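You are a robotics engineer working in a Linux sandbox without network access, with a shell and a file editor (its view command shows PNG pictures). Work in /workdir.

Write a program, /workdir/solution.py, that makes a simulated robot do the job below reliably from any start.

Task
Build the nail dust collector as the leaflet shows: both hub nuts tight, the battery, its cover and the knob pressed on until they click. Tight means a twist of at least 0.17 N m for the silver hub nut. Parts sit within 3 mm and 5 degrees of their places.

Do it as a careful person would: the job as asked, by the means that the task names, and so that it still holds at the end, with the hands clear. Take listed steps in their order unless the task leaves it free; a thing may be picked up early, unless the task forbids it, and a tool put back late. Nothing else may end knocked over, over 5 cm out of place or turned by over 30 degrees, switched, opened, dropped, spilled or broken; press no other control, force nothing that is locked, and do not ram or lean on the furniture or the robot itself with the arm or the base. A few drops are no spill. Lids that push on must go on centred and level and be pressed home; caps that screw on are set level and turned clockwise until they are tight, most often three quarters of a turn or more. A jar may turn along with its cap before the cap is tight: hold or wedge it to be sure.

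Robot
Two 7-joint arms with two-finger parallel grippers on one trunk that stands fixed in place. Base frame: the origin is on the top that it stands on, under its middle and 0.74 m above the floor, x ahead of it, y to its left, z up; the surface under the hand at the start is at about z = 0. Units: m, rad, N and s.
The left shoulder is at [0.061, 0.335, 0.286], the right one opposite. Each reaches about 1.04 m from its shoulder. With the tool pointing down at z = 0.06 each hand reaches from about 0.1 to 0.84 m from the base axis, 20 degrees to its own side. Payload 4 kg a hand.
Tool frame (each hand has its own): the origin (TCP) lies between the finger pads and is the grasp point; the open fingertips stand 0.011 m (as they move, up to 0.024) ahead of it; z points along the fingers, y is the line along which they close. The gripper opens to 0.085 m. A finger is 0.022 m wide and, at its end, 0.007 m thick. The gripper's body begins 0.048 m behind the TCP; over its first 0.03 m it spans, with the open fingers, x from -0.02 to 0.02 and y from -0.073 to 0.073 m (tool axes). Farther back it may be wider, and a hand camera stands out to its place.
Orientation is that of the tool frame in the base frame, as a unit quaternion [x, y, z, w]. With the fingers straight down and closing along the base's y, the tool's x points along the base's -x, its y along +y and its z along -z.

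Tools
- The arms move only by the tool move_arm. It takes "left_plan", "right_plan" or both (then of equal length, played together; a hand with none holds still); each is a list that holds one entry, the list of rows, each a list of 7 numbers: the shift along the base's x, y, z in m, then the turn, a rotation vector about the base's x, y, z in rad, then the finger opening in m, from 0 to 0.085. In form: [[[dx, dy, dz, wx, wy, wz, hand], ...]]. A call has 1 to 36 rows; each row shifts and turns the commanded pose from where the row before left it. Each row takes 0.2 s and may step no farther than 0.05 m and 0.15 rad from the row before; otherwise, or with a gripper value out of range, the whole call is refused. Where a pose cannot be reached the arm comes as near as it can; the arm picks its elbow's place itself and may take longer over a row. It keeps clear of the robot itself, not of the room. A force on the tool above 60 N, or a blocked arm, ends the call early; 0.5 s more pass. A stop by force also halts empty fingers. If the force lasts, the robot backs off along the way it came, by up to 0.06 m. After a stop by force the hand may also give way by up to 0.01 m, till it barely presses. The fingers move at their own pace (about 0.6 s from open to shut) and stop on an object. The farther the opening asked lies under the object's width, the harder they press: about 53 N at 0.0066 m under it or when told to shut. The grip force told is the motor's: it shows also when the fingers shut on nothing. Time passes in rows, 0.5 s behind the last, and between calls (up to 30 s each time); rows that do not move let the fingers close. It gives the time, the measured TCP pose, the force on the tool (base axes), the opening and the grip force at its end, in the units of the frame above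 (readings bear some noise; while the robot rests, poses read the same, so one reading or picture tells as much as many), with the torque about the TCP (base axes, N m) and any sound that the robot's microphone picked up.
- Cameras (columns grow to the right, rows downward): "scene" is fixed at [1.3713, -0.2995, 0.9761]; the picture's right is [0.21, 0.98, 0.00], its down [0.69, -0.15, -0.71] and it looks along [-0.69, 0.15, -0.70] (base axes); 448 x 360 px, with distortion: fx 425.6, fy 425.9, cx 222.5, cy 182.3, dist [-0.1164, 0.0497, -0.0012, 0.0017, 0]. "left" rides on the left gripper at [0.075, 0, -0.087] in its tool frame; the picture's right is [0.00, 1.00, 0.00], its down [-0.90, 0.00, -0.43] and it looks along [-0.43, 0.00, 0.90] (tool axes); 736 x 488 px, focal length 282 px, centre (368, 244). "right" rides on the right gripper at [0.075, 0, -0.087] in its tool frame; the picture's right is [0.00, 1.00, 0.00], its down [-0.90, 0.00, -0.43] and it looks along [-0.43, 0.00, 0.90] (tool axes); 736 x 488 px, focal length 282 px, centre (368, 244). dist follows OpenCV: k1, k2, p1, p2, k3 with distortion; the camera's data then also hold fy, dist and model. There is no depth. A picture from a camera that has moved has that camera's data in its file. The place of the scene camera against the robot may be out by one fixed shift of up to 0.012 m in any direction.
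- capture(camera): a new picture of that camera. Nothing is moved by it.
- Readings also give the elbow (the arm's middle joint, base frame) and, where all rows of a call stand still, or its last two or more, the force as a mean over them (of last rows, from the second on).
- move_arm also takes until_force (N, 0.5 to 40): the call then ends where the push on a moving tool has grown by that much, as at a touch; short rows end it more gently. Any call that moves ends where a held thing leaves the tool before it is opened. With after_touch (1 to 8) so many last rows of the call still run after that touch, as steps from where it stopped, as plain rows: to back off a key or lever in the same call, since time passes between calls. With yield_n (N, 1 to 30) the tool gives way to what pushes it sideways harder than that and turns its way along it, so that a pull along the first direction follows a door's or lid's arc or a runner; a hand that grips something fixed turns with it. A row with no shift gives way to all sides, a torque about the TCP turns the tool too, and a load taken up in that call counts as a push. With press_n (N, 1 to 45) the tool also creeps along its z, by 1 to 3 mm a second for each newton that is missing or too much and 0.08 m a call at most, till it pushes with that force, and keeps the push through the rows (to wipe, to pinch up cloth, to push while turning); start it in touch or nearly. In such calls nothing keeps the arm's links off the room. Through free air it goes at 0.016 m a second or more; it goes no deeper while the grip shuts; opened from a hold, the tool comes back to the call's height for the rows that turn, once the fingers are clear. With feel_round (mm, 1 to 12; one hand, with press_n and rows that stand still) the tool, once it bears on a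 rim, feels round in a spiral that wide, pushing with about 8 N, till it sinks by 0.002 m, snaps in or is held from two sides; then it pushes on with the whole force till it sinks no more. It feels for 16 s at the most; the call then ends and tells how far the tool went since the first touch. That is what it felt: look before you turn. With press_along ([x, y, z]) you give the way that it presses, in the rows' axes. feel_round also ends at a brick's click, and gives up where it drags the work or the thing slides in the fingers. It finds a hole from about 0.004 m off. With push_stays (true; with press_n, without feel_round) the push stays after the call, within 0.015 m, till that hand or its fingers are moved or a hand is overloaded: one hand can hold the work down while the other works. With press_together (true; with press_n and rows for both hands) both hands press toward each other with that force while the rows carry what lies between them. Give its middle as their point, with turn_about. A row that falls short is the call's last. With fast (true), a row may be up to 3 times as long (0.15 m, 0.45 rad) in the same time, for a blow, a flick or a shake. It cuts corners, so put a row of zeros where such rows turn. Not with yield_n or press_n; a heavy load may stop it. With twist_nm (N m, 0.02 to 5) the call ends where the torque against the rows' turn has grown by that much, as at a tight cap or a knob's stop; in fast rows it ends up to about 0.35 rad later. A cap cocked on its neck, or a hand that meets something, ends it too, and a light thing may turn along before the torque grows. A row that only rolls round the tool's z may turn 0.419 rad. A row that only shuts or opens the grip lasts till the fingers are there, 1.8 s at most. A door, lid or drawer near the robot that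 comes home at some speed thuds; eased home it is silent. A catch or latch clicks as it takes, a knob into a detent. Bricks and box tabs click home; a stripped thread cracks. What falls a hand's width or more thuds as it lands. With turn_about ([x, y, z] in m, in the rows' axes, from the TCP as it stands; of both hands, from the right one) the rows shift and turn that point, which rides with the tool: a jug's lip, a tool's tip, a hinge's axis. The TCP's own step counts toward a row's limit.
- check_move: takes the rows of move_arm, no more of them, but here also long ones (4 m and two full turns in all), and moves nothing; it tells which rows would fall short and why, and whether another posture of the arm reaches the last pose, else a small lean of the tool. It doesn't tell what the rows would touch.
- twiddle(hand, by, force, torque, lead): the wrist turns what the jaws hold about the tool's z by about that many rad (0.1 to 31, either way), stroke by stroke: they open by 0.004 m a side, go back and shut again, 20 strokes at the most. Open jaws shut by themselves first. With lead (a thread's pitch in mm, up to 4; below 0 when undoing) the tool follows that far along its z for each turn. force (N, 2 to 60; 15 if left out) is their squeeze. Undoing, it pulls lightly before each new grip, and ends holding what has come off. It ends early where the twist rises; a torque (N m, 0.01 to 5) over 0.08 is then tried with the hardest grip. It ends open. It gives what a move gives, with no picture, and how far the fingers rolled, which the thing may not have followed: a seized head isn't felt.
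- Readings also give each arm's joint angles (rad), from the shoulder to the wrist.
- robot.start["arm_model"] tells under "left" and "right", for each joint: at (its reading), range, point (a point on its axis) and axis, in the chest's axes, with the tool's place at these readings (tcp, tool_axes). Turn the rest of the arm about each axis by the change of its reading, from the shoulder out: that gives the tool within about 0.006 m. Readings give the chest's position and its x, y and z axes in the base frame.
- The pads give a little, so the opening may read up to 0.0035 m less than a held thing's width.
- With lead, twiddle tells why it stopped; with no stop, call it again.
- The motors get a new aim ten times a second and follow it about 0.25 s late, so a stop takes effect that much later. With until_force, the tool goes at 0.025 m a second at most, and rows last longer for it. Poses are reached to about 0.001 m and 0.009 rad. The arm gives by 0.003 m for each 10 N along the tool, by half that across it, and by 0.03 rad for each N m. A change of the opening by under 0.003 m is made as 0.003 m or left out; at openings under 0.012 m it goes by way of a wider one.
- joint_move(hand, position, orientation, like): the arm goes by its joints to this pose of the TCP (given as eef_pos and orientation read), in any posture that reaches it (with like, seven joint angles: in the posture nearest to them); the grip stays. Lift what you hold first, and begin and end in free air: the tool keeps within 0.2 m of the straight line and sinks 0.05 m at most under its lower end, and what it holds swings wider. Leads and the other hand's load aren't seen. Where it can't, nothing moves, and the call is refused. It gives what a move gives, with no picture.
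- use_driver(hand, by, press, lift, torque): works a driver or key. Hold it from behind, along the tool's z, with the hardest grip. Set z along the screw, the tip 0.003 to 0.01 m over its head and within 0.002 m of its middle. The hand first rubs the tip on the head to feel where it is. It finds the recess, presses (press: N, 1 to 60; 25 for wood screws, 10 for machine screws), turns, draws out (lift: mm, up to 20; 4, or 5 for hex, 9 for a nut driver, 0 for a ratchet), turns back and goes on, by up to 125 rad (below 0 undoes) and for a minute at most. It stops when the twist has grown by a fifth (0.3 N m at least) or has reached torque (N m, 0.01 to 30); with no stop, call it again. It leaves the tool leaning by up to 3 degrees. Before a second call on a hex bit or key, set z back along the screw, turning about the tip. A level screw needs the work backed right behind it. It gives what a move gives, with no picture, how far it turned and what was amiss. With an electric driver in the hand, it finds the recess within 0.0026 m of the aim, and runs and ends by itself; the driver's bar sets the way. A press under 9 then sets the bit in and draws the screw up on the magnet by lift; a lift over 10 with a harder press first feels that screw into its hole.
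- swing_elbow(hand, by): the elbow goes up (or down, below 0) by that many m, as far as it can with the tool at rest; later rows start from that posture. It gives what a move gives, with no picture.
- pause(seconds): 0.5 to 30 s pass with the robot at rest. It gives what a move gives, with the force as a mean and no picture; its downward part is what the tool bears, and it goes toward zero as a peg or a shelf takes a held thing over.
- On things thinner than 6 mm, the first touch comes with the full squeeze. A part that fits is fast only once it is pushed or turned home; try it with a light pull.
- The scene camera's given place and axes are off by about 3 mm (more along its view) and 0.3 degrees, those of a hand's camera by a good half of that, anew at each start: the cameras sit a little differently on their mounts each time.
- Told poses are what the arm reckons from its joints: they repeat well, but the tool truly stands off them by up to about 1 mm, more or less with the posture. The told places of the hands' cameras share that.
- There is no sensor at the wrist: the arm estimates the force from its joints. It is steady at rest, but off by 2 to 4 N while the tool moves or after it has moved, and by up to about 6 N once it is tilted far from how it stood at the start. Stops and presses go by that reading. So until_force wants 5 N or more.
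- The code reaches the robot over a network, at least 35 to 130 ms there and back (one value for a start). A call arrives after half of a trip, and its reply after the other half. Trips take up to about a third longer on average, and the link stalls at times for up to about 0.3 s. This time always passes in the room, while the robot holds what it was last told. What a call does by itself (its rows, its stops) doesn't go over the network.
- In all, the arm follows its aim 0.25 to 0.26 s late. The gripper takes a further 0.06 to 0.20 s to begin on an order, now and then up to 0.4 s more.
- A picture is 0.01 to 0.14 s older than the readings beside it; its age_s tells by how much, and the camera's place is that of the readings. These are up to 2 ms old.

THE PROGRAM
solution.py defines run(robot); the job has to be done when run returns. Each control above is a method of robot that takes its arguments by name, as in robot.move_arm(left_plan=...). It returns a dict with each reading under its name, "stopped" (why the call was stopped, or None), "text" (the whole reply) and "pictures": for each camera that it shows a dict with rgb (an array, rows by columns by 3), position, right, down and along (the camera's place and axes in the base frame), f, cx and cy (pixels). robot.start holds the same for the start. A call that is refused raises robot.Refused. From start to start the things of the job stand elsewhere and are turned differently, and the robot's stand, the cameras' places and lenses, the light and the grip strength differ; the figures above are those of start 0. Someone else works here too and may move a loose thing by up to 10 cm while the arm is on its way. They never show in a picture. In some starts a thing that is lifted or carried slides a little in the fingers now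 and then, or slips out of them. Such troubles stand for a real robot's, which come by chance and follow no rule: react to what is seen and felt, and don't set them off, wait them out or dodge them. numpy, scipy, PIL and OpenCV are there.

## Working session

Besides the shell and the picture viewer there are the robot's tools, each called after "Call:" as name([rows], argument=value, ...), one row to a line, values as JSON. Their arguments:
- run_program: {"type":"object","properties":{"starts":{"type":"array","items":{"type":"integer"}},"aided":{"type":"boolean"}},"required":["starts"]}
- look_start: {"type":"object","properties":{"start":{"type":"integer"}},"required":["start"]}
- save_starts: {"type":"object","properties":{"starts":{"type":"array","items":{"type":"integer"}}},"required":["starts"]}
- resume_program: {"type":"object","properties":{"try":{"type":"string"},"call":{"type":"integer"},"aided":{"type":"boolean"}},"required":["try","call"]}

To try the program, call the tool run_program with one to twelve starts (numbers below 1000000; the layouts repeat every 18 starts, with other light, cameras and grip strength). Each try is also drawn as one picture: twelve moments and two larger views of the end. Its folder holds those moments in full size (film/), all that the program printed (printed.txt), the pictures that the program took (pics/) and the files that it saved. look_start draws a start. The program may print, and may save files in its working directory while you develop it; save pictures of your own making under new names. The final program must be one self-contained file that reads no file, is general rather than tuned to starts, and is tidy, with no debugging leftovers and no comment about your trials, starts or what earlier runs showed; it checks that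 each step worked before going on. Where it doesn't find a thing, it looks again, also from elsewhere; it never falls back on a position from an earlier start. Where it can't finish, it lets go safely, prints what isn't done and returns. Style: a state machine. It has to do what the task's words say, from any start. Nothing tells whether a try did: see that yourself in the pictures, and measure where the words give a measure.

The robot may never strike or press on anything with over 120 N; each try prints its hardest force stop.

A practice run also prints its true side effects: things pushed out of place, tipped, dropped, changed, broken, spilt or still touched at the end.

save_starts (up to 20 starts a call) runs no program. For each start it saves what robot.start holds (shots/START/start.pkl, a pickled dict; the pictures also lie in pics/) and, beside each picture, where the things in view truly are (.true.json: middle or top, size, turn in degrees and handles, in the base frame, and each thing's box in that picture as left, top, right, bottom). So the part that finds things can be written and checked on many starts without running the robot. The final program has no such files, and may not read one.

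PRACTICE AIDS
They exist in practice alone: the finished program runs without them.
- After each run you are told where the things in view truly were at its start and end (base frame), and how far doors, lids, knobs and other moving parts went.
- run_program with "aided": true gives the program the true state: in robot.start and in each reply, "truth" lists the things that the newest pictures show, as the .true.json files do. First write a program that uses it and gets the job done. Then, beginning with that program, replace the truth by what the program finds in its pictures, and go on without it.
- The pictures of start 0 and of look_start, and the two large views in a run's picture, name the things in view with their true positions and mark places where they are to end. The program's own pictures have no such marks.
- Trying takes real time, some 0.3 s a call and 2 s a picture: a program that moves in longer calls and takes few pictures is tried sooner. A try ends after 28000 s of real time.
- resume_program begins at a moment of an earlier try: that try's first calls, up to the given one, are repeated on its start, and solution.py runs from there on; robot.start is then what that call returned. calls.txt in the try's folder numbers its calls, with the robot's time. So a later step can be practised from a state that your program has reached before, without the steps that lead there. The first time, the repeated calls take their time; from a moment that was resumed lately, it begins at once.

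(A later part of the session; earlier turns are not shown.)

View /workdir/v/a.png

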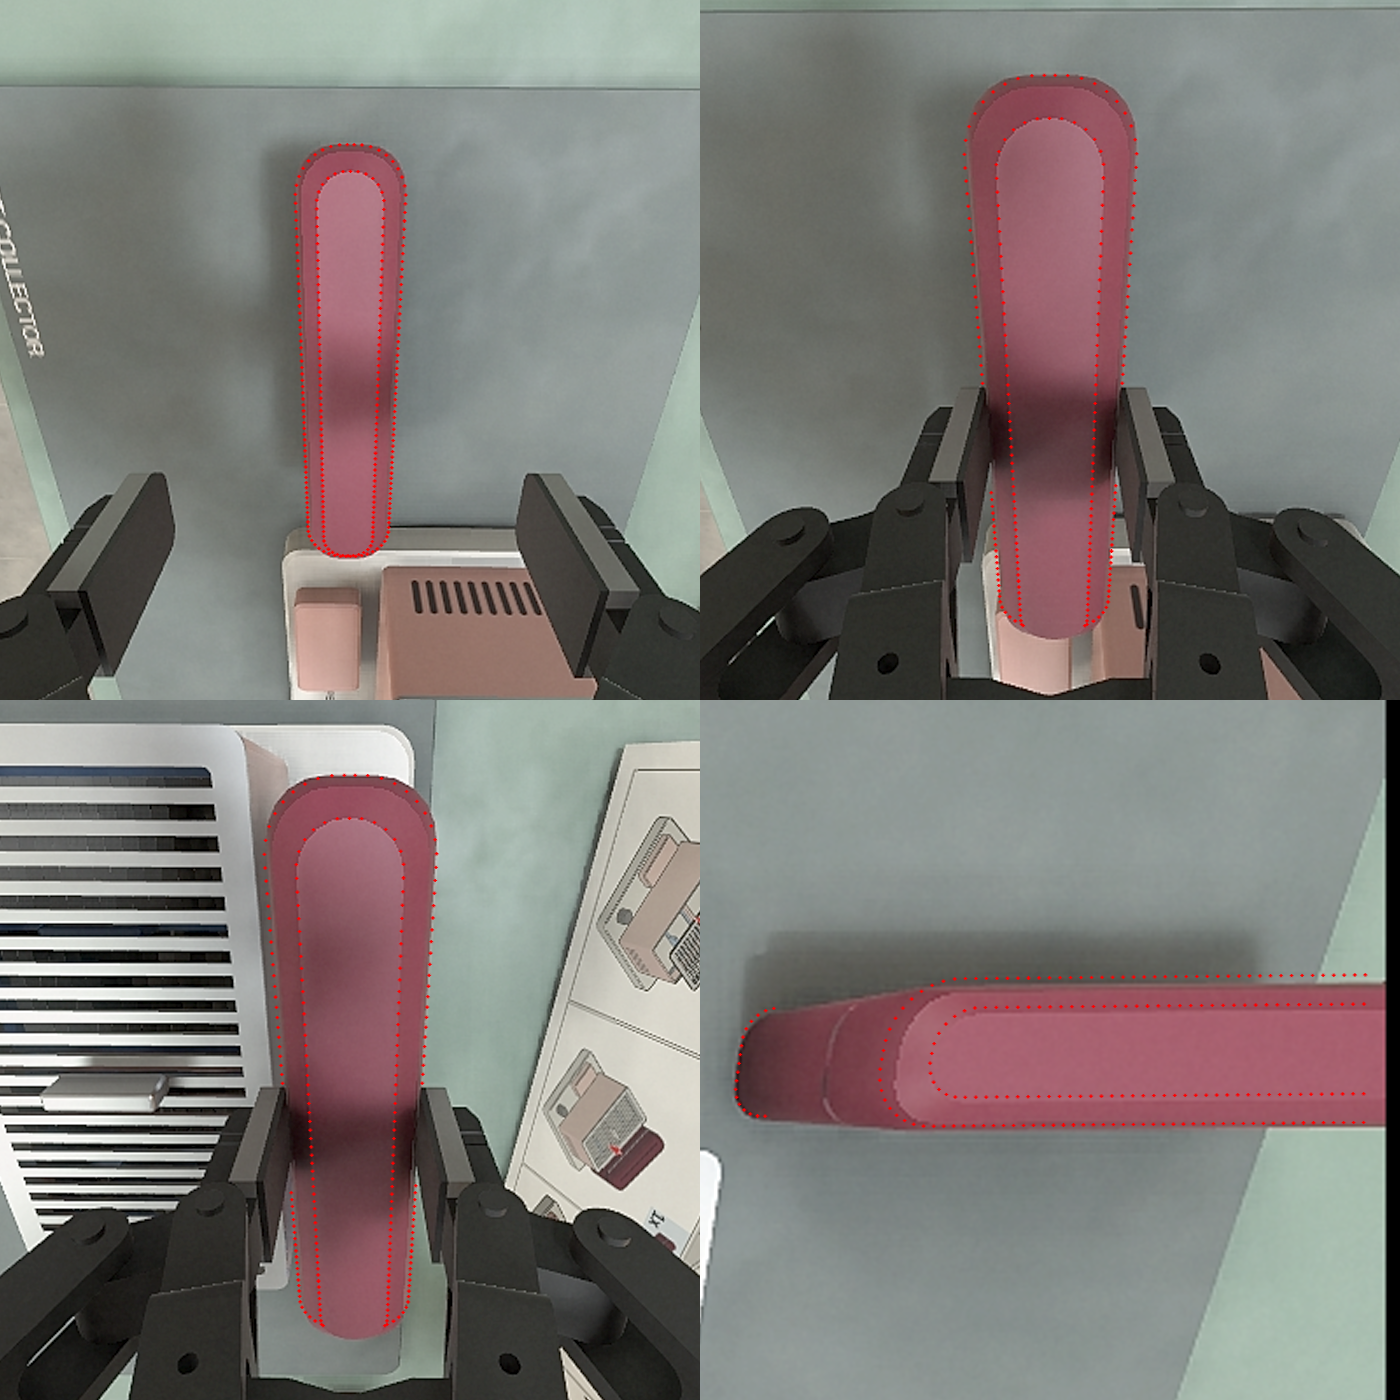

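```bash
cd /workdir; ls; wc -l src/*.py *.py; cat src/geom.py src/kit.py
```

```text
dv.py
pics
runs
shots
solution.py
src
src_old1
start0
t.py
v
vt.py
x1.py
x2.py
x3.py
x4.py
x5.py
x6.py
x7.py
x8.py
xh.py
xlib.py
   107 src/arm.py
   110 src/geom.py
   147 src/kit.py
    77 src/plan.py
   106 src/search.py
   131 src/vision.py
    84 dv.py
   738 solution.py
    21 t.py
    19 vt.py
    15 x1.py
    19 x2.py
    24 x3.py
    30 x4.py
    89 x5.py
    28 x6.py
    72 x7.py
    72 x8.py
    30 xh.py
    94 xlib.py
  2013 total
import copy

import cv2
import numpy as np
from scipy.spatial.transform import Rotation

MM = 0.001
DEG = np.pi / 180
UP = np.array([0.0, 0.0, 1.0])


# ---------------------------------------------------------------- geometry

def wrap(angle, period=2 * np.pi):
    return (angle + period / 2) % period - period / 2


def turn(rotvec):
    return Rotation.from_rotvec(rotvec).as_matrix()


def rotvec_of(matrix):
    return Rotation.from_matrix(matrix).as_rotvec()


def frame(position=(0, 0, 0), axes=None):
    pose = np.eye(4)
    pose[:3, 3] = position
    if axes is not None:
        pose[:3, :3] = axes
    return pose


def level(x, y, z, yaw=0.0):
    return frame((x, y, z), turn(yaw * UP))


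def inverse(pose):
    return frame(-pose[:3, :3].T @ pose[:3, 3], pose[:3, :3].T)


def apply(pose, points):
    return np.asarray(points) @ pose[:3, :3].T + pose[:3, 3]


def shifted(pose, shift):
    return frame(pose[:3, 3] + shift, pose[:3, :3])


def yaw_of(pose):
    return np.arctan2(pose[1, 0] - pose[0, 1], pose[0, 0] + pose[1, 1])


def tilt_of(pose):
    return np.arccos(np.clip(pose[2, 2], -1, 1))


def gap_between(a, b):
    return np.linalg.norm(a[:2, 3] - b[:2, 3])


def rounded_distance(x, y, block):
    """Signed distance from the outline of a block, in its plane."""
    cx, cy, width, depth, radius = block[:5]
    a = np.abs(x - cx) - width / 2 + radius
    b = np.abs(y - cy) - depth / 2 + radius
    return np.hypot(np.maximum(a, 0), np.maximum(b, 0)) + np.minimum(np.maximum(a, b), 0) - radius


def rounded_outline(cx, cy, width, depth, radius, z, spacing):
    """Evenly spaced points and their tangents, anticlockwise round a rounded rectangle."""
    half = np.array([width / 2 - radius, depth / 2 - radius])
    points, tangents = [], []
    for side, signs in enumerate(((1, 1), (-1, 1), (-1, -1), (1, -1))):
        start = side * np.pi / 2
        corner = half * signs
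        count = int(round(radius * np.pi / 2 / spacing))
        count = max(count, 4) if half.max() < 1e-6 else count
        for angle in start + (np.arange(count) + 0.5) / max(count, 1) * np.pi / 2:
            points.append(corner + radius * np.array([np.cos(angle), np.sin(angle)]))
            tangents.append([-np.sin(angle), np.cos(angle)])
        outward = np.array([-np.sin(start), np.cos(start)])
        along = np.array([-outward[1], outward[0]])
        length = 2 * half[side % 2]
        count = int(round(length / spacing))
        for travel in (np.arange(count) + 0.5) / max(count, 1) * length:
            points.append(corner + radius * outward + travel * along)
            tangents.append(along)
    points, tangents = np.array(points), np.array(tangents)
    return np.c_[points + (cx, cy), np.full(len(points), z)], np.c_[tangents, np.zeros(len(points))]


def hidden(points, eye, blocks, margin):
    """Which points are screened from the eye by upright blocks, all given in one frame."""
    ray = eye - points
    ray[np.abs(ray) < 1e-9] = 1e-9
    screened = np.zeros(len(points), bool)
    for block in blocks:
        cx, cy, width, depth, _, bottom, top = block
        low = np.array([cx - width / 2, cy - depth / 2, bottom]) - margin
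        high = np.array([cx + width / 2, cy + depth / 2, top]) + margin
        a, b = (low - points) / ray, (high - points) / ray
        enter = np.maximum(np.minimum(a, b).max(1), 0)
        leave = np.minimum(np.maximum(a, b).min(1), 1)
        hit = np.flatnonzero((enter < leave) & ~screened)
        steps = enter[hit, None] + (leave - enter)[hit, None] * np.linspace(0.02, 0.98, 9)
        x, y = (points[hit, k, None] + steps * ray[hit, k, None] for k in (0, 1))
        screened[hit] = (rounded_distance(x, y, block) < margin).any(1)
    return screened


# ---------------------------------------------------------------- the kit

BOARD_TOP = 8 * MM


class Shape:
    """A part's model, given in mm with the origin in the middle of its underside.

    An outline is (x, y, width, depth, corner radius, z, weight), a block is (x, y, width, depth,
    corner radius, bottom, top). Blocks screen the view; with the bulk they are what a finger can hit.
    The face shows the part's colour. A grip is (x, y, fingertip height, heading, width, cost).
    """

    def __init__(self, name, period, outlines, blocks, face, colour, grips=(), bulk=()):
        self.name, self.period, self.colour, self.grips = name, period * DEG, colour, grips
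        self.blocks = np.array(blocks, float) * MM
        self.solids = np.array([*blocks, *bulk], float) * MM
        self.height = outlines[0][5] * MM
        self.top = self.blocks[:, 6].max()
        self.radius = np.hypot(*outlines[0][2:4]) / 2 * MM if period else outlines[0][2] / 2 * MM
        spacing = np.clip(self.radius / 25, 1 * MM, 2.5 * MM)
        traced = [rounded_outline(*np.array(outline[:6], float) * MM, spacing) for outline in outlines]
        self.points = np.vstack([points for points, _ in traced])
        self.tangents = np.vstack([tangents for _, tangents in traced])
        self.weights = np.concatenate([np.full(len(t[0]), float(o[6])) for t, o in zip(traced, outlines)])
        self.face = np.vstack([rounded_outline(*np.array(ring, float) * MM, 2 * spacing)[0] for ring in face])
        self.footprint = traced[0][0] * (1, 1, 0)

    def with_part(self, part, seat, weight):
        """This shape with a part fixed to it, whose outlines count by the weight."""
        whole = copy.copy(self)
        offset = np.r_[seat[:2], 0, 0, 0, seat[2], seat[2]]
        whole.blocks = np.vstack([self.blocks, part.blocks + offset])
        whole.solids = np.vstack([self.solids, part.solids + offset])
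        whole.points = np.vstack([self.points, part.points + seat])
        whole.tangents = np.vstack([self.tangents, part.tangents])
        whole.weights = np.r_[self.weights, weight * part.weights]
        return whole


def disc(diameter, *rest):
    return (0, 0, diameter, diameter, diameter / 2) + rest


BASE = Shape(
    "base", 360,
    [(0, 0, 200, 196, 12, 24.5, 1)]
    + [(x, 5, 35.2, 35.2, 3, 26, 0.7) for x in (-44.5, 44.5)] + [(-40, -72, 67.2, 33.2, 3, 26, 0.7)]
    + [(x, 5, 32.8, 32.8, 2, 24.7, 1) for x in (-44.5, 44.5)] + [(-40, -72, 64.8, 30.8, 2, 24.7, 1)],
    [(0, 0, 200, 196, 12, 0, 22), (60, -72, 6, 6, 3, 26, 37)]
    + [(x, 76, 9.4, 9.4, 4.7, 26, 42) for x in (-50, 50)]
    + [(x, y, 8, 8, 0, 26, 34) for x in (-82.5, 82.5) for y in (-33, 43)],
    [(0, 0, 186, 184, 10, 26), (0, 10, 30, 100, 5, 26)], "white",
    bulk=[(0, 0, 200, 196, 12, 0, 26)])
MOTOR = Shape(
    "motor", 90,
    [(0, 0, 32, 32, 3, 25, 1), disc(4, 57, 1), (0, 0, 32, 32, 3, 1, 0.5)],
    [(0, 0, 32, 32, 3, 1, 25), disc(5.6, 25, 56)],
    [(0, 0, 24, 24, 3, 26), (0, 0, 16, 16, 3, 26)], "black",
    [(0, 0, 17.5, 0, 32, 0)])
IMPELLER = Shape(
    "impeller", 0,
    [disc(72, 2, 0.5), disc(20, 19.7, 1), disc(6.4, 20, 1)],
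    [disc(20, 0, 19.5), disc(72, 0, 2)],
    [disc(14, 20), disc(40, 2), disc(60, 2)], "teal",
    [(0, 0, 11, 0, 20, 0)], [disc(72, 0, 9)])
NUT = Shape(
    "hub nut", 0,
    [disc(24.4, 12, 1), disc(6.3, 12, 1.5), disc(24, 0, 0.3)],
    [disc(24, 0, 12)],
    [disc(13, 12), disc(18, 12)], "silver",
    [(0, 0, 2.5, 0, 24, 0)])
BATTERY = Shape(
    "battery", 180,
    [(0, 0, 64, 30, 3, 23, 1), (0, 0, 64, 30, 3, 1, 0.5)],
    [(0, 0, 64, 30, 3, 1, 23)],
    [(0, 0, 56, 23, 2, 24), (0, 0, 40, 2, 0, 24)], "orange",
    [(0, 0, 12, 0, 30, 0), (0, 0, 12, 90, 64, 1)])
KNOB = Shape(
    "knob", 0,
    [disc(22, 16, 1), disc(23.7, 0, 1)],
    [disc(22, 0, 16), disc(23.7, 0, 3)],
    [disc(4, 16), disc(10, 16), disc(16, 16)], "black",
    [(0, 0, 4, 0, 24, 0)])
COVER = Shape(
    "battery cover", 180,
    [(0, 0, 72, 38, 5, 12.4, 1), (0, 0, 72, 38, 5, 0, 0.7)],
    [(0, 0, 72, 38, 5, 0, 12.4), (0, 0, 69, 35, 4, 12, 14)],
    [(0, 0, 62, 28, 3, 14), (0, 0, 44, 10, 0, 14)], "pink",
    [(0, 0, 3.5, 0, 38, 0), (0, 0, 3.5, 90, 72, 1)])
SHROUD = Shape(
    "shroud", 180,
    [(0, 0, 182, 93, 5, 75, 1), (0, 0, 174, 85, 1, 74, 0.7), (0, 0, 4, 85, 0, 66.7, 0.5),
     (0, 0, 182, 93, 5, 0, 1)],
    [(0, y, 174, 4, 0, 0, 74) for y in (-44.5, 44.5)] + [(x, 0, 4, 85, 0, 0, 74) for x in (-89, 89)]
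    + [(0, 0, 4, 85, 0, 0, 66.7)],
    [(0, 0, 178, 89, 3, 75), (0, 0, 174, 85, 0, 62)], "pink",
    [(0, 0, 52, 90, 4, 0), (89, 0, 55, 90, 4, 2)] + [(x, 44.5, 55, 0, 4, 1) for x in (-20, 20)])
FILTER = Shape(
    "filter", 180,
    [(0, 0, 83, 83, 3, 12, 1)] + [(x, 0, 36, 76, 0, 12, 1) for x in (-20, 20)] + [(0, 0, 83, 83, 3, 0, 0.5)],
    [(0, 0, 83, 83, 3, 0, 12), (0, 0, 4, 28, 0, 12, 25)],
    [(0, 0, 79.5, 79.5, 1, 12), (0, 0, 0.5, 76, 0, 12)], "blue",
    [(0, 0, 14, 90, 4, 0), (0, 0, 14, 0, 28, 2)])
GRILLE = Shape(
    "grille", 180,
    [(0, 0, 182, 93, 6, 8.3, 1)],
    [(0, 0, 182, 93, 6, 6, 8.3), (0, 0, 172, 83, 2, 0, 6), (0, 0, 6, 30, 0, 8, 20)],
    [(0, 0, 174, 85, 3, 8.3)], "silver",
    [(0, 0, 10, 90, 6, 0), (0, 0, 10, 0, 30, 2)])
REST = Shape(
    "wrist rest", 180,
    [(0, 0, 160, 34, 15, 73, 1), (0, 0, 146, 20, 9, 80, 0.7), (0, 0, 158, 33.6, 10, 0, 1)],
    [(0, 0, 160, 34, 15, 20, 73), (0, 0, 158, 33.6, 10, 0, 20), (0, 0, 146, 20, 9, 73, 80)],
    [(0, 0, 150, 25, 10, 78), (0, 0, 130, 8, 3, 80)], "maroon",
    [(0, 0, 68, 0, 34, 0)])


class Step:
    """A step of the leaflet. Places and the heights of the part's underside are in mm on the base.

    The part meets its guides at entry, goes down to stop in the fingers and ends at home. Its
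    outlines then help to place later parts, by a weight that is low where it sits loosely.
    """

    def __init__(self, shape, x, y, entry, stop, home, finish=None, push=10, weight=0.5):
        self.shape, self.finish, self.push, self.weight = shape, finish, push, weight
        self.seat = np.array([x, y, home]) * MM
        self.entry, self.stop = entry * MM, stop * MM

    def at(self, height, spin=0.0):
        return level(*self.seat[:2], height, spin)


FANS = (-44.5, 44.5)
STEPS = (
    [Step(MOTOR, x, 5, 26, 12, 12) for x in FANS]
    + [Step(IMPELLER, x, 5, 69, 38, 38) for x in FANS]
    + [Step(NUT, x, 5, 69, 64, 58, "screw") for x in FANS]
    + [Step(BATTERY, -40, -72, 26, 19, 12, "click", push=22),
       Step(KNOB, 60, -72, 37, 27, 26, "click"),
       Step(COVER, -40, -72, 36, 27, 26, "click"),
       Step(SHROUD, 0, 5, 34, 26, 26, weight=1.0)]
    + [Step(FILTER, x, 5, 101, 74, 74, weight=0.02) for x in FANS]
    + [Step(GRILLE, 0, 5, 101, 95, 95, weight=0.1),
       Step(REST, 0, 76, 42, 37.5, 26, "sink")])
```

```bash
cd /workdir; cat src/vision.py src/search.py
```

```text
# ---------------------------------------------------------------- pictures

def fingertip_lead(opening):
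    """How far the fingertips stand ahead of the TCP; they swing on an arc."""
    return np.sqrt(0.0574 ** 2 - (opening / 2 - 0.006) ** 2) - 0.0334


def gripper_blocks(opening):
    tip, half = fingertip_lead(opening), opening / 2
    blocks = [(0, 0, 0.07, 0.07, 0.01, -0.12, -0.061)]
    for side in (-1, 1):
        blocks.append((0, side * (half + 0.0035), 0.022, 0.007, 0, tip - 0.04, tip - 0.001))
        blocks.append((0, side * (half + 0.012), 0.018, 0.012, 0, tip - 0.05, tip - 0.007))
        blocks.append((0, side * (half + 0.022), 0.036, 0.038, 0, -0.08, tip - 0.048))
        blocks.append((0, side * 0.05, 0.03, 0.04, 0, -0.1, tip - 0.064))
    return blocks


class View:
    """A hand camera's picture with the pose of the tool that took it."""

    def __init__(self, picture, tool, mount, opening):
        self.image = np.asarray(picture["rgb"], np.float32)
        self.focal = float(picture["f"])
        self.centre = np.array([picture["cx"], picture["cy"]], float) - 0.5
        self.tool, self.mount, self.opening = tool, mount, opening

    @property
    def camera(self):
        return self.tool @ self.mount

    def project(self, points):
        local = apply(inverse(self.camera), points)
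        return self.focal * local[:, :2] / np.maximum(local[:, 2:], 1e-3) + self.centre, local

    def sample(self, pixels):
        pixels = np.asarray(pixels, np.float32)
        return cv2.remap(self.image, pixels[..., 0], pixels[..., 1], cv2.INTER_CUBIC,
                         borderMode=cv2.BORDER_REPLICATE)

    def sees(self, points, others=()):
        """Which points are in the frame and screened neither by the gripper nor by other things."""
        pixels, local = self.project(points)
        size = np.array(self.image.shape[1::-1])
        seen = (local[:, 2] > 0.02) & (pixels > 4).all(1) & (pixels < size - 5).all(1)
        eye = self.camera[:3, 3]
        for blocks, pose in [(gripper_blocks(self.opening), self.tool)] + [(s.blocks, p) for s, p in others]:
            into = inverse(pose)
            seen[seen] = ~hidden(apply(into, points[seen]), apply(into, eye), blocks, 1.5 * MM)
        return seen


class EdgeSearch:
    """The picture's edges that lie across the outline of a shape at a supposed pose."""

    def __init__(self, view, shape, pose, others, reach):
        self.view = view
        eye = apply(inverse(pose), view.camera[:3, 3])
        keep = ~hidden(shape.points, eye, shape.blocks, -0.2 * MM)
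        keep[keep] = view.sees(apply(pose, shape.points[keep]), others)
        self.index = np.flatnonzero(keep)
        self.points, self.weights = shape.points[keep], shape.weights[keep]
        if len(self.points) == 0:
            return
        self.pixels, _ = view.project(apply(pose, self.points))
        along = view.project(apply(pose, self.points + 0.1 * MM * shape.tangents[keep]))[0] - self.pixels
        along /= np.linalg.norm(along, axis=1, keepdims=True) + 1e-12
        self.normals = along[:, ::-1] * (1, -1)
        offsets = np.arange(-np.ceil(reach) - 1, np.ceil(reach) + 1.25, 0.5)
        across = self.pixels[:, None] + offsets[None, :, None] * self.normals[:, None]
        profile = np.mean([view.sample(across + k * along[:, None]) for k in (-1.4, -0.7, 0, 0.7, 1.4)], 0)
        slope = np.sqrt(((profile[:, 2:] - profile[:, :-2]) ** 2).mean(2))
        before, here, after = slope[:, :-2], slope[:, 1:-1], slope[:, 2:]
        strongest = cv2.dilate(slope, np.ones((1, 11), np.uint8))[:, 1:-1]
        peak = (here > before) & (here >= after)
        self.offsets = offsets[2:-2] + 0.25 * peak * (after - before) / np.maximum(2 * here - before - after, 1e-6)
        self.strengths = peak * here ** 2 / (here ** 2 + 6.0 ** 2) * (here / (strongest + 1e-6)) ** 2

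    def match(self, pose, spread):
        """Per outline point: the miss in pixels, its weight, and its change with a shift in camera axes."""
        pixels, local = self.view.project(apply(pose, self.points))
        misses = self.offsets - ((pixels - self.pixels) * self.normals).sum(1)[:, None]
        claims = self.strengths * np.exp(-0.5 * (misses / spread) ** 2)
        total = claims.sum(1)
        miss = (claims * misses).sum(1) / (total + 1e-9)
        slope = np.c_[self.normals, -(self.normals * local[:, :2]).sum(1) / local[:, 2]]
        return miss, self.weights * total / (total + 0.2), slope * self.view.focal / local[:, 2:], local

    def support(self, pose):
        """The share of the visible outline that lies on an edge."""
        pixels, _ = self.view.project(apply(pose, self.points))
        misses = self.offsets - ((pixels - self.pixels) * self.normals).sum(1)[:, None]
        return (np.sqrt(self.strengths) * np.exp(-0.5 * (misses / 0.8) ** 2)).max(1) @ self.weights


RESTING = np.array([50 * MM, 50 * MM, 0.01 * MM, 0.01 * DEG, 0.01 * DEG, 30 * DEG])


def fit(views, shape, pose, slack=RESTING, others=(), reach=6.0, pivot=None, mount_slack=None):
    """Move a shape until its outlines lie on the edges of the views; gives the pose and its support.

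    slack tells how far the pose may stray along and about the axes of a pivot fixed to the shape. With
    mount_slack, the camera's place on the gripper is fitted along with it and written into the views.
    """
    pivot = frame(shape.height * UP) if pivot is None else pivot
    first_pose, first_mount, into_pivot = pose, views[0].mount, inverse(pivot)
    stiffness = np.r_[slack, np.full(6, 1e-7) if mount_slack is None else mount_slack] ** -2.0
    for spread in np.geomspace(reach / 2, 0.6, 2 + int(reach // 2)):
        searches = [EdgeSearch(view, shape, pose, others, 2.5 * spread + 1) for view in views]
        searches = [search for search in searches if len(search.points) >= 8]
        if not searches:
            return pose, 0.0
        for _ in range(4):
            strayed = [inverse(first_pose @ pivot) @ pose @ pivot, inverse(first_mount) @ views[0].mount]
            strayed = np.concatenate([np.r_[s[:3, 3], rotvec_of(s[:3, :3])] for s in strayed])
            normal, pull = np.diag(stiffness), -stiffness * strayed
            for search in searches:
                miss, weight, slope, local = search.match(pose, spread)
                own = slope @ (search.view.camera[:3, :3].T @ (pose @ pivot)[:3, :3])
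                rows = np.c_[own, np.cross(apply(into_pivot, search.points), own), -slope, -np.cross(local, slope)]
                weight = weight / (1.0 + spread ** 2)
                normal += rows.T @ (rows * weight[:, None])
                pull += rows.T @ (weight * miss)
            step = np.linalg.solve(normal, pull)
            pose = pose @ pivot @ frame(step[:3], turn(step[3:6])) @ into_pivot
            if mount_slack is not None:
                mount = views[0].mount @ frame(step[6:9], turn(step[9:]))
                for view in views:
                    view.mount = mount
    return pose, sum(s.support(pose) for s in searches) / sum(s.weights.sum() for s in searches)

# ---------------------------------------------------------------- finding things

# Bounds on log(red / green), log(blue / green) and brightness.
COLOURS = {
    "white": ((-0.14, 0.16), (-0.18, 0.10), (105, 256)),
    "silver": ((-0.14, 0.16), (-0.18, 0.12), (70, 256)),
    "black": ((-0.15, 0.16), (-0.14, 0.14), (10, 150)),
    "teal": ((-9.0, -0.17), (-0.20, 0.20), (25, 240)),
    "orange": ((0.08, 9.0), (-9.0, -0.28), (50, 256)),
    "pink": ((0.04, 0.65), (-0.28, 0.04), (50, 256)),
    "blue": ((-9.0, -0.09), (0.09, 9.0), (40, 256)),
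    "maroon": ((0.25, 9.0), (-0.05, 0.5), (20, 190)),
}


def has_colour(rgb, name):
    rgb = np.maximum(rgb, 1.0)
    values = (np.log(rgb[..., 0] / rgb[..., 1]), np.log(rgb[..., 2] / rgb[..., 1]), rgb.mean(-1))
    return np.all([(low < value) & (value < high) for value, (low, high) in zip(values, COLOURS[name])], 0)


def colour_share(view, shape, pose, others=()):
    """How much of the face shows the part's colour, and how much of it is in sight at all."""
    points = apply(pose, shape.face)
    seen = view.sees(points, others)
    if not seen.any():
        return 0.0, 0.0
    return has_colour(view.sample(view.project(points[seen])[0][None]), shape.colour).mean(), seen.mean()


def rate(view, shape, pose, support, others=()):
    """From 0 to 1: how surely a fitted pose is the part."""
    share, in_sight = colour_share(view, shape, pose, others)
    return support * min(1.0, 0.2 + share / 0.7) * min(1.0, in_sight / 0.6)


def clear_of_gripper(view):
    mask = np.ones(view.image.shape[:2], np.float32)
    for cx, cy, width, depth, _, bottom, top in gripper_blocks(view.opening):
        corners = [(cx + a * width / 2, cy + b * depth / 2, z) for a in (-1, 1) for b in (-1, 1) for z in (bottom, top)]
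        pixels = np.clip(view.project(apply(view.tool, corners))[0], -5000, 5000)
        cv2.fillConvexPoly(mask, cv2.convexHull(pixels.astype(np.int32)), 0)
    return cv2.erode(mask, np.ones((7, 7), np.uint8))


def stamp(points, values, size):
    image = np.zeros((size, size), np.float32)
    cells = np.rint(points + size // 2).astype(int)
    np.add.at(image, (cells[:, 1], cells[:, 0]), values / len(points))
    return image


def candidates(view, shape, floor, around, span, count):
    """Rough upright poses on a floor, by matching outline and colour in a top view made of the picture."""
    height = floor + shape.height
    footprint = (view.camera[2, 3] - height) / view.focal
    step = max(shape.radius / 26, min(footprint, shape.radius / 9))
    ticks = np.arange(-span - shape.radius, span + shape.radius, step)
    xs, ys = np.meshgrid(around[0] + ticks, around[1] + ticks)
    pixels, local = view.project(np.c_[xs.ravel(), ys.ravel(), np.full(xs.size, height)])
    pixels[local[:, 2] < 0.02] = -1
    u, v = (np.clip(pixels[:, k], -9, 9999).reshape(xs.shape).astype(np.float32) for k in (0, 1))
    top = cv2.remap(cv2.GaussianBlur(view.image, (0, 0), max(0.3 * step / footprint, 0.3)), u, v, cv2.INTER_LINEAR)
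    valid = cv2.erode(cv2.remap(clear_of_gripper(view), u, v, cv2.INTER_NEAREST), np.ones((3, 3), np.uint8))

    gx, gy = (cv2.Sobel(top, -1, *order, scale=1 / 8) for order in ((1, 0), (0, 1)))
    scale = valid / ((gx * gx + gy * gy).mean(2) + 7.0 ** 2)
    cos2, sin2 = (cv2.GaussianBlur(m.mean(2) * scale, (0, 0), 0.7) for m in (gy * gy - gx * gx, -2 * gx * gy))
    coloured = has_colour(top, shape.colour) * valid

    flat = np.abs(shape.points[:, 2] - shape.height) < 2.5 * MM
    face = shape.face[np.abs(shape.face[:, 2] - shape.height) < 8 * MM]
    size = 2 * int(shape.radius / step) + 5
    best, best_yaw = np.zeros(xs.shape, np.float32), np.zeros(xs.shape)
    for yaw in np.arange(0, max(shape.period, 1e-3), 1.6 * step / shape.radius):
        spin = turn(yaw * UP)[:2, :2].T / step
        outline = shape.points[flat, :2] @ spin
        doubled = 2 * (np.arctan2(shape.tangents[flat, 1], shape.tangents[flat, 0]) + yaw)
        edge = sum(cv2.filter2D(image, -1, stamp(outline, values, size), borderType=cv2.BORDER_CONSTANT)
                   for image, values in ((cos2, np.cos(doubled)), (sin2, np.sin(doubled))))
        colour = cv2.filter2D(coloured, -1, stamp(face[:, :2] @ spin, 1.0, size), borderType=cv2.BORDER_CONSTANT)
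        score = edge * (0.2 + colour)
        best_yaw[score > best] = yaw
        best = np.maximum(best, score)

    poses = []
    for _ in range(count):
        row, column = np.unravel_index(best.argmax(), best.shape)
        if best[row, column] < 0.1:
            break
        poses.append(level(xs[row, column], ys[row, column], floor, best_yaw[row, column]))
        cv2.circle(best, (int(column), int(row)), size // 6, 0, -1)
    return poses


def detect(view, shape, floor, around, span, others=(), count=5):
    """Rated poses of a shape in a view, the best first."""
    found = []
    for pose in candidates(view, shape, floor, around, span, count):
        turns = np.arange(4) * np.pi / 2 if shape is BASE else [0]
        for yaw in turns:
            fitted, support = fit([view], shape, pose @ level(0, 0, 0, yaw), others=others, reach=5)
            found.append((rate(view, shape, fitted, support, others), fitted))
    return sorted(found, key=lambda entry: -entry[0])
```

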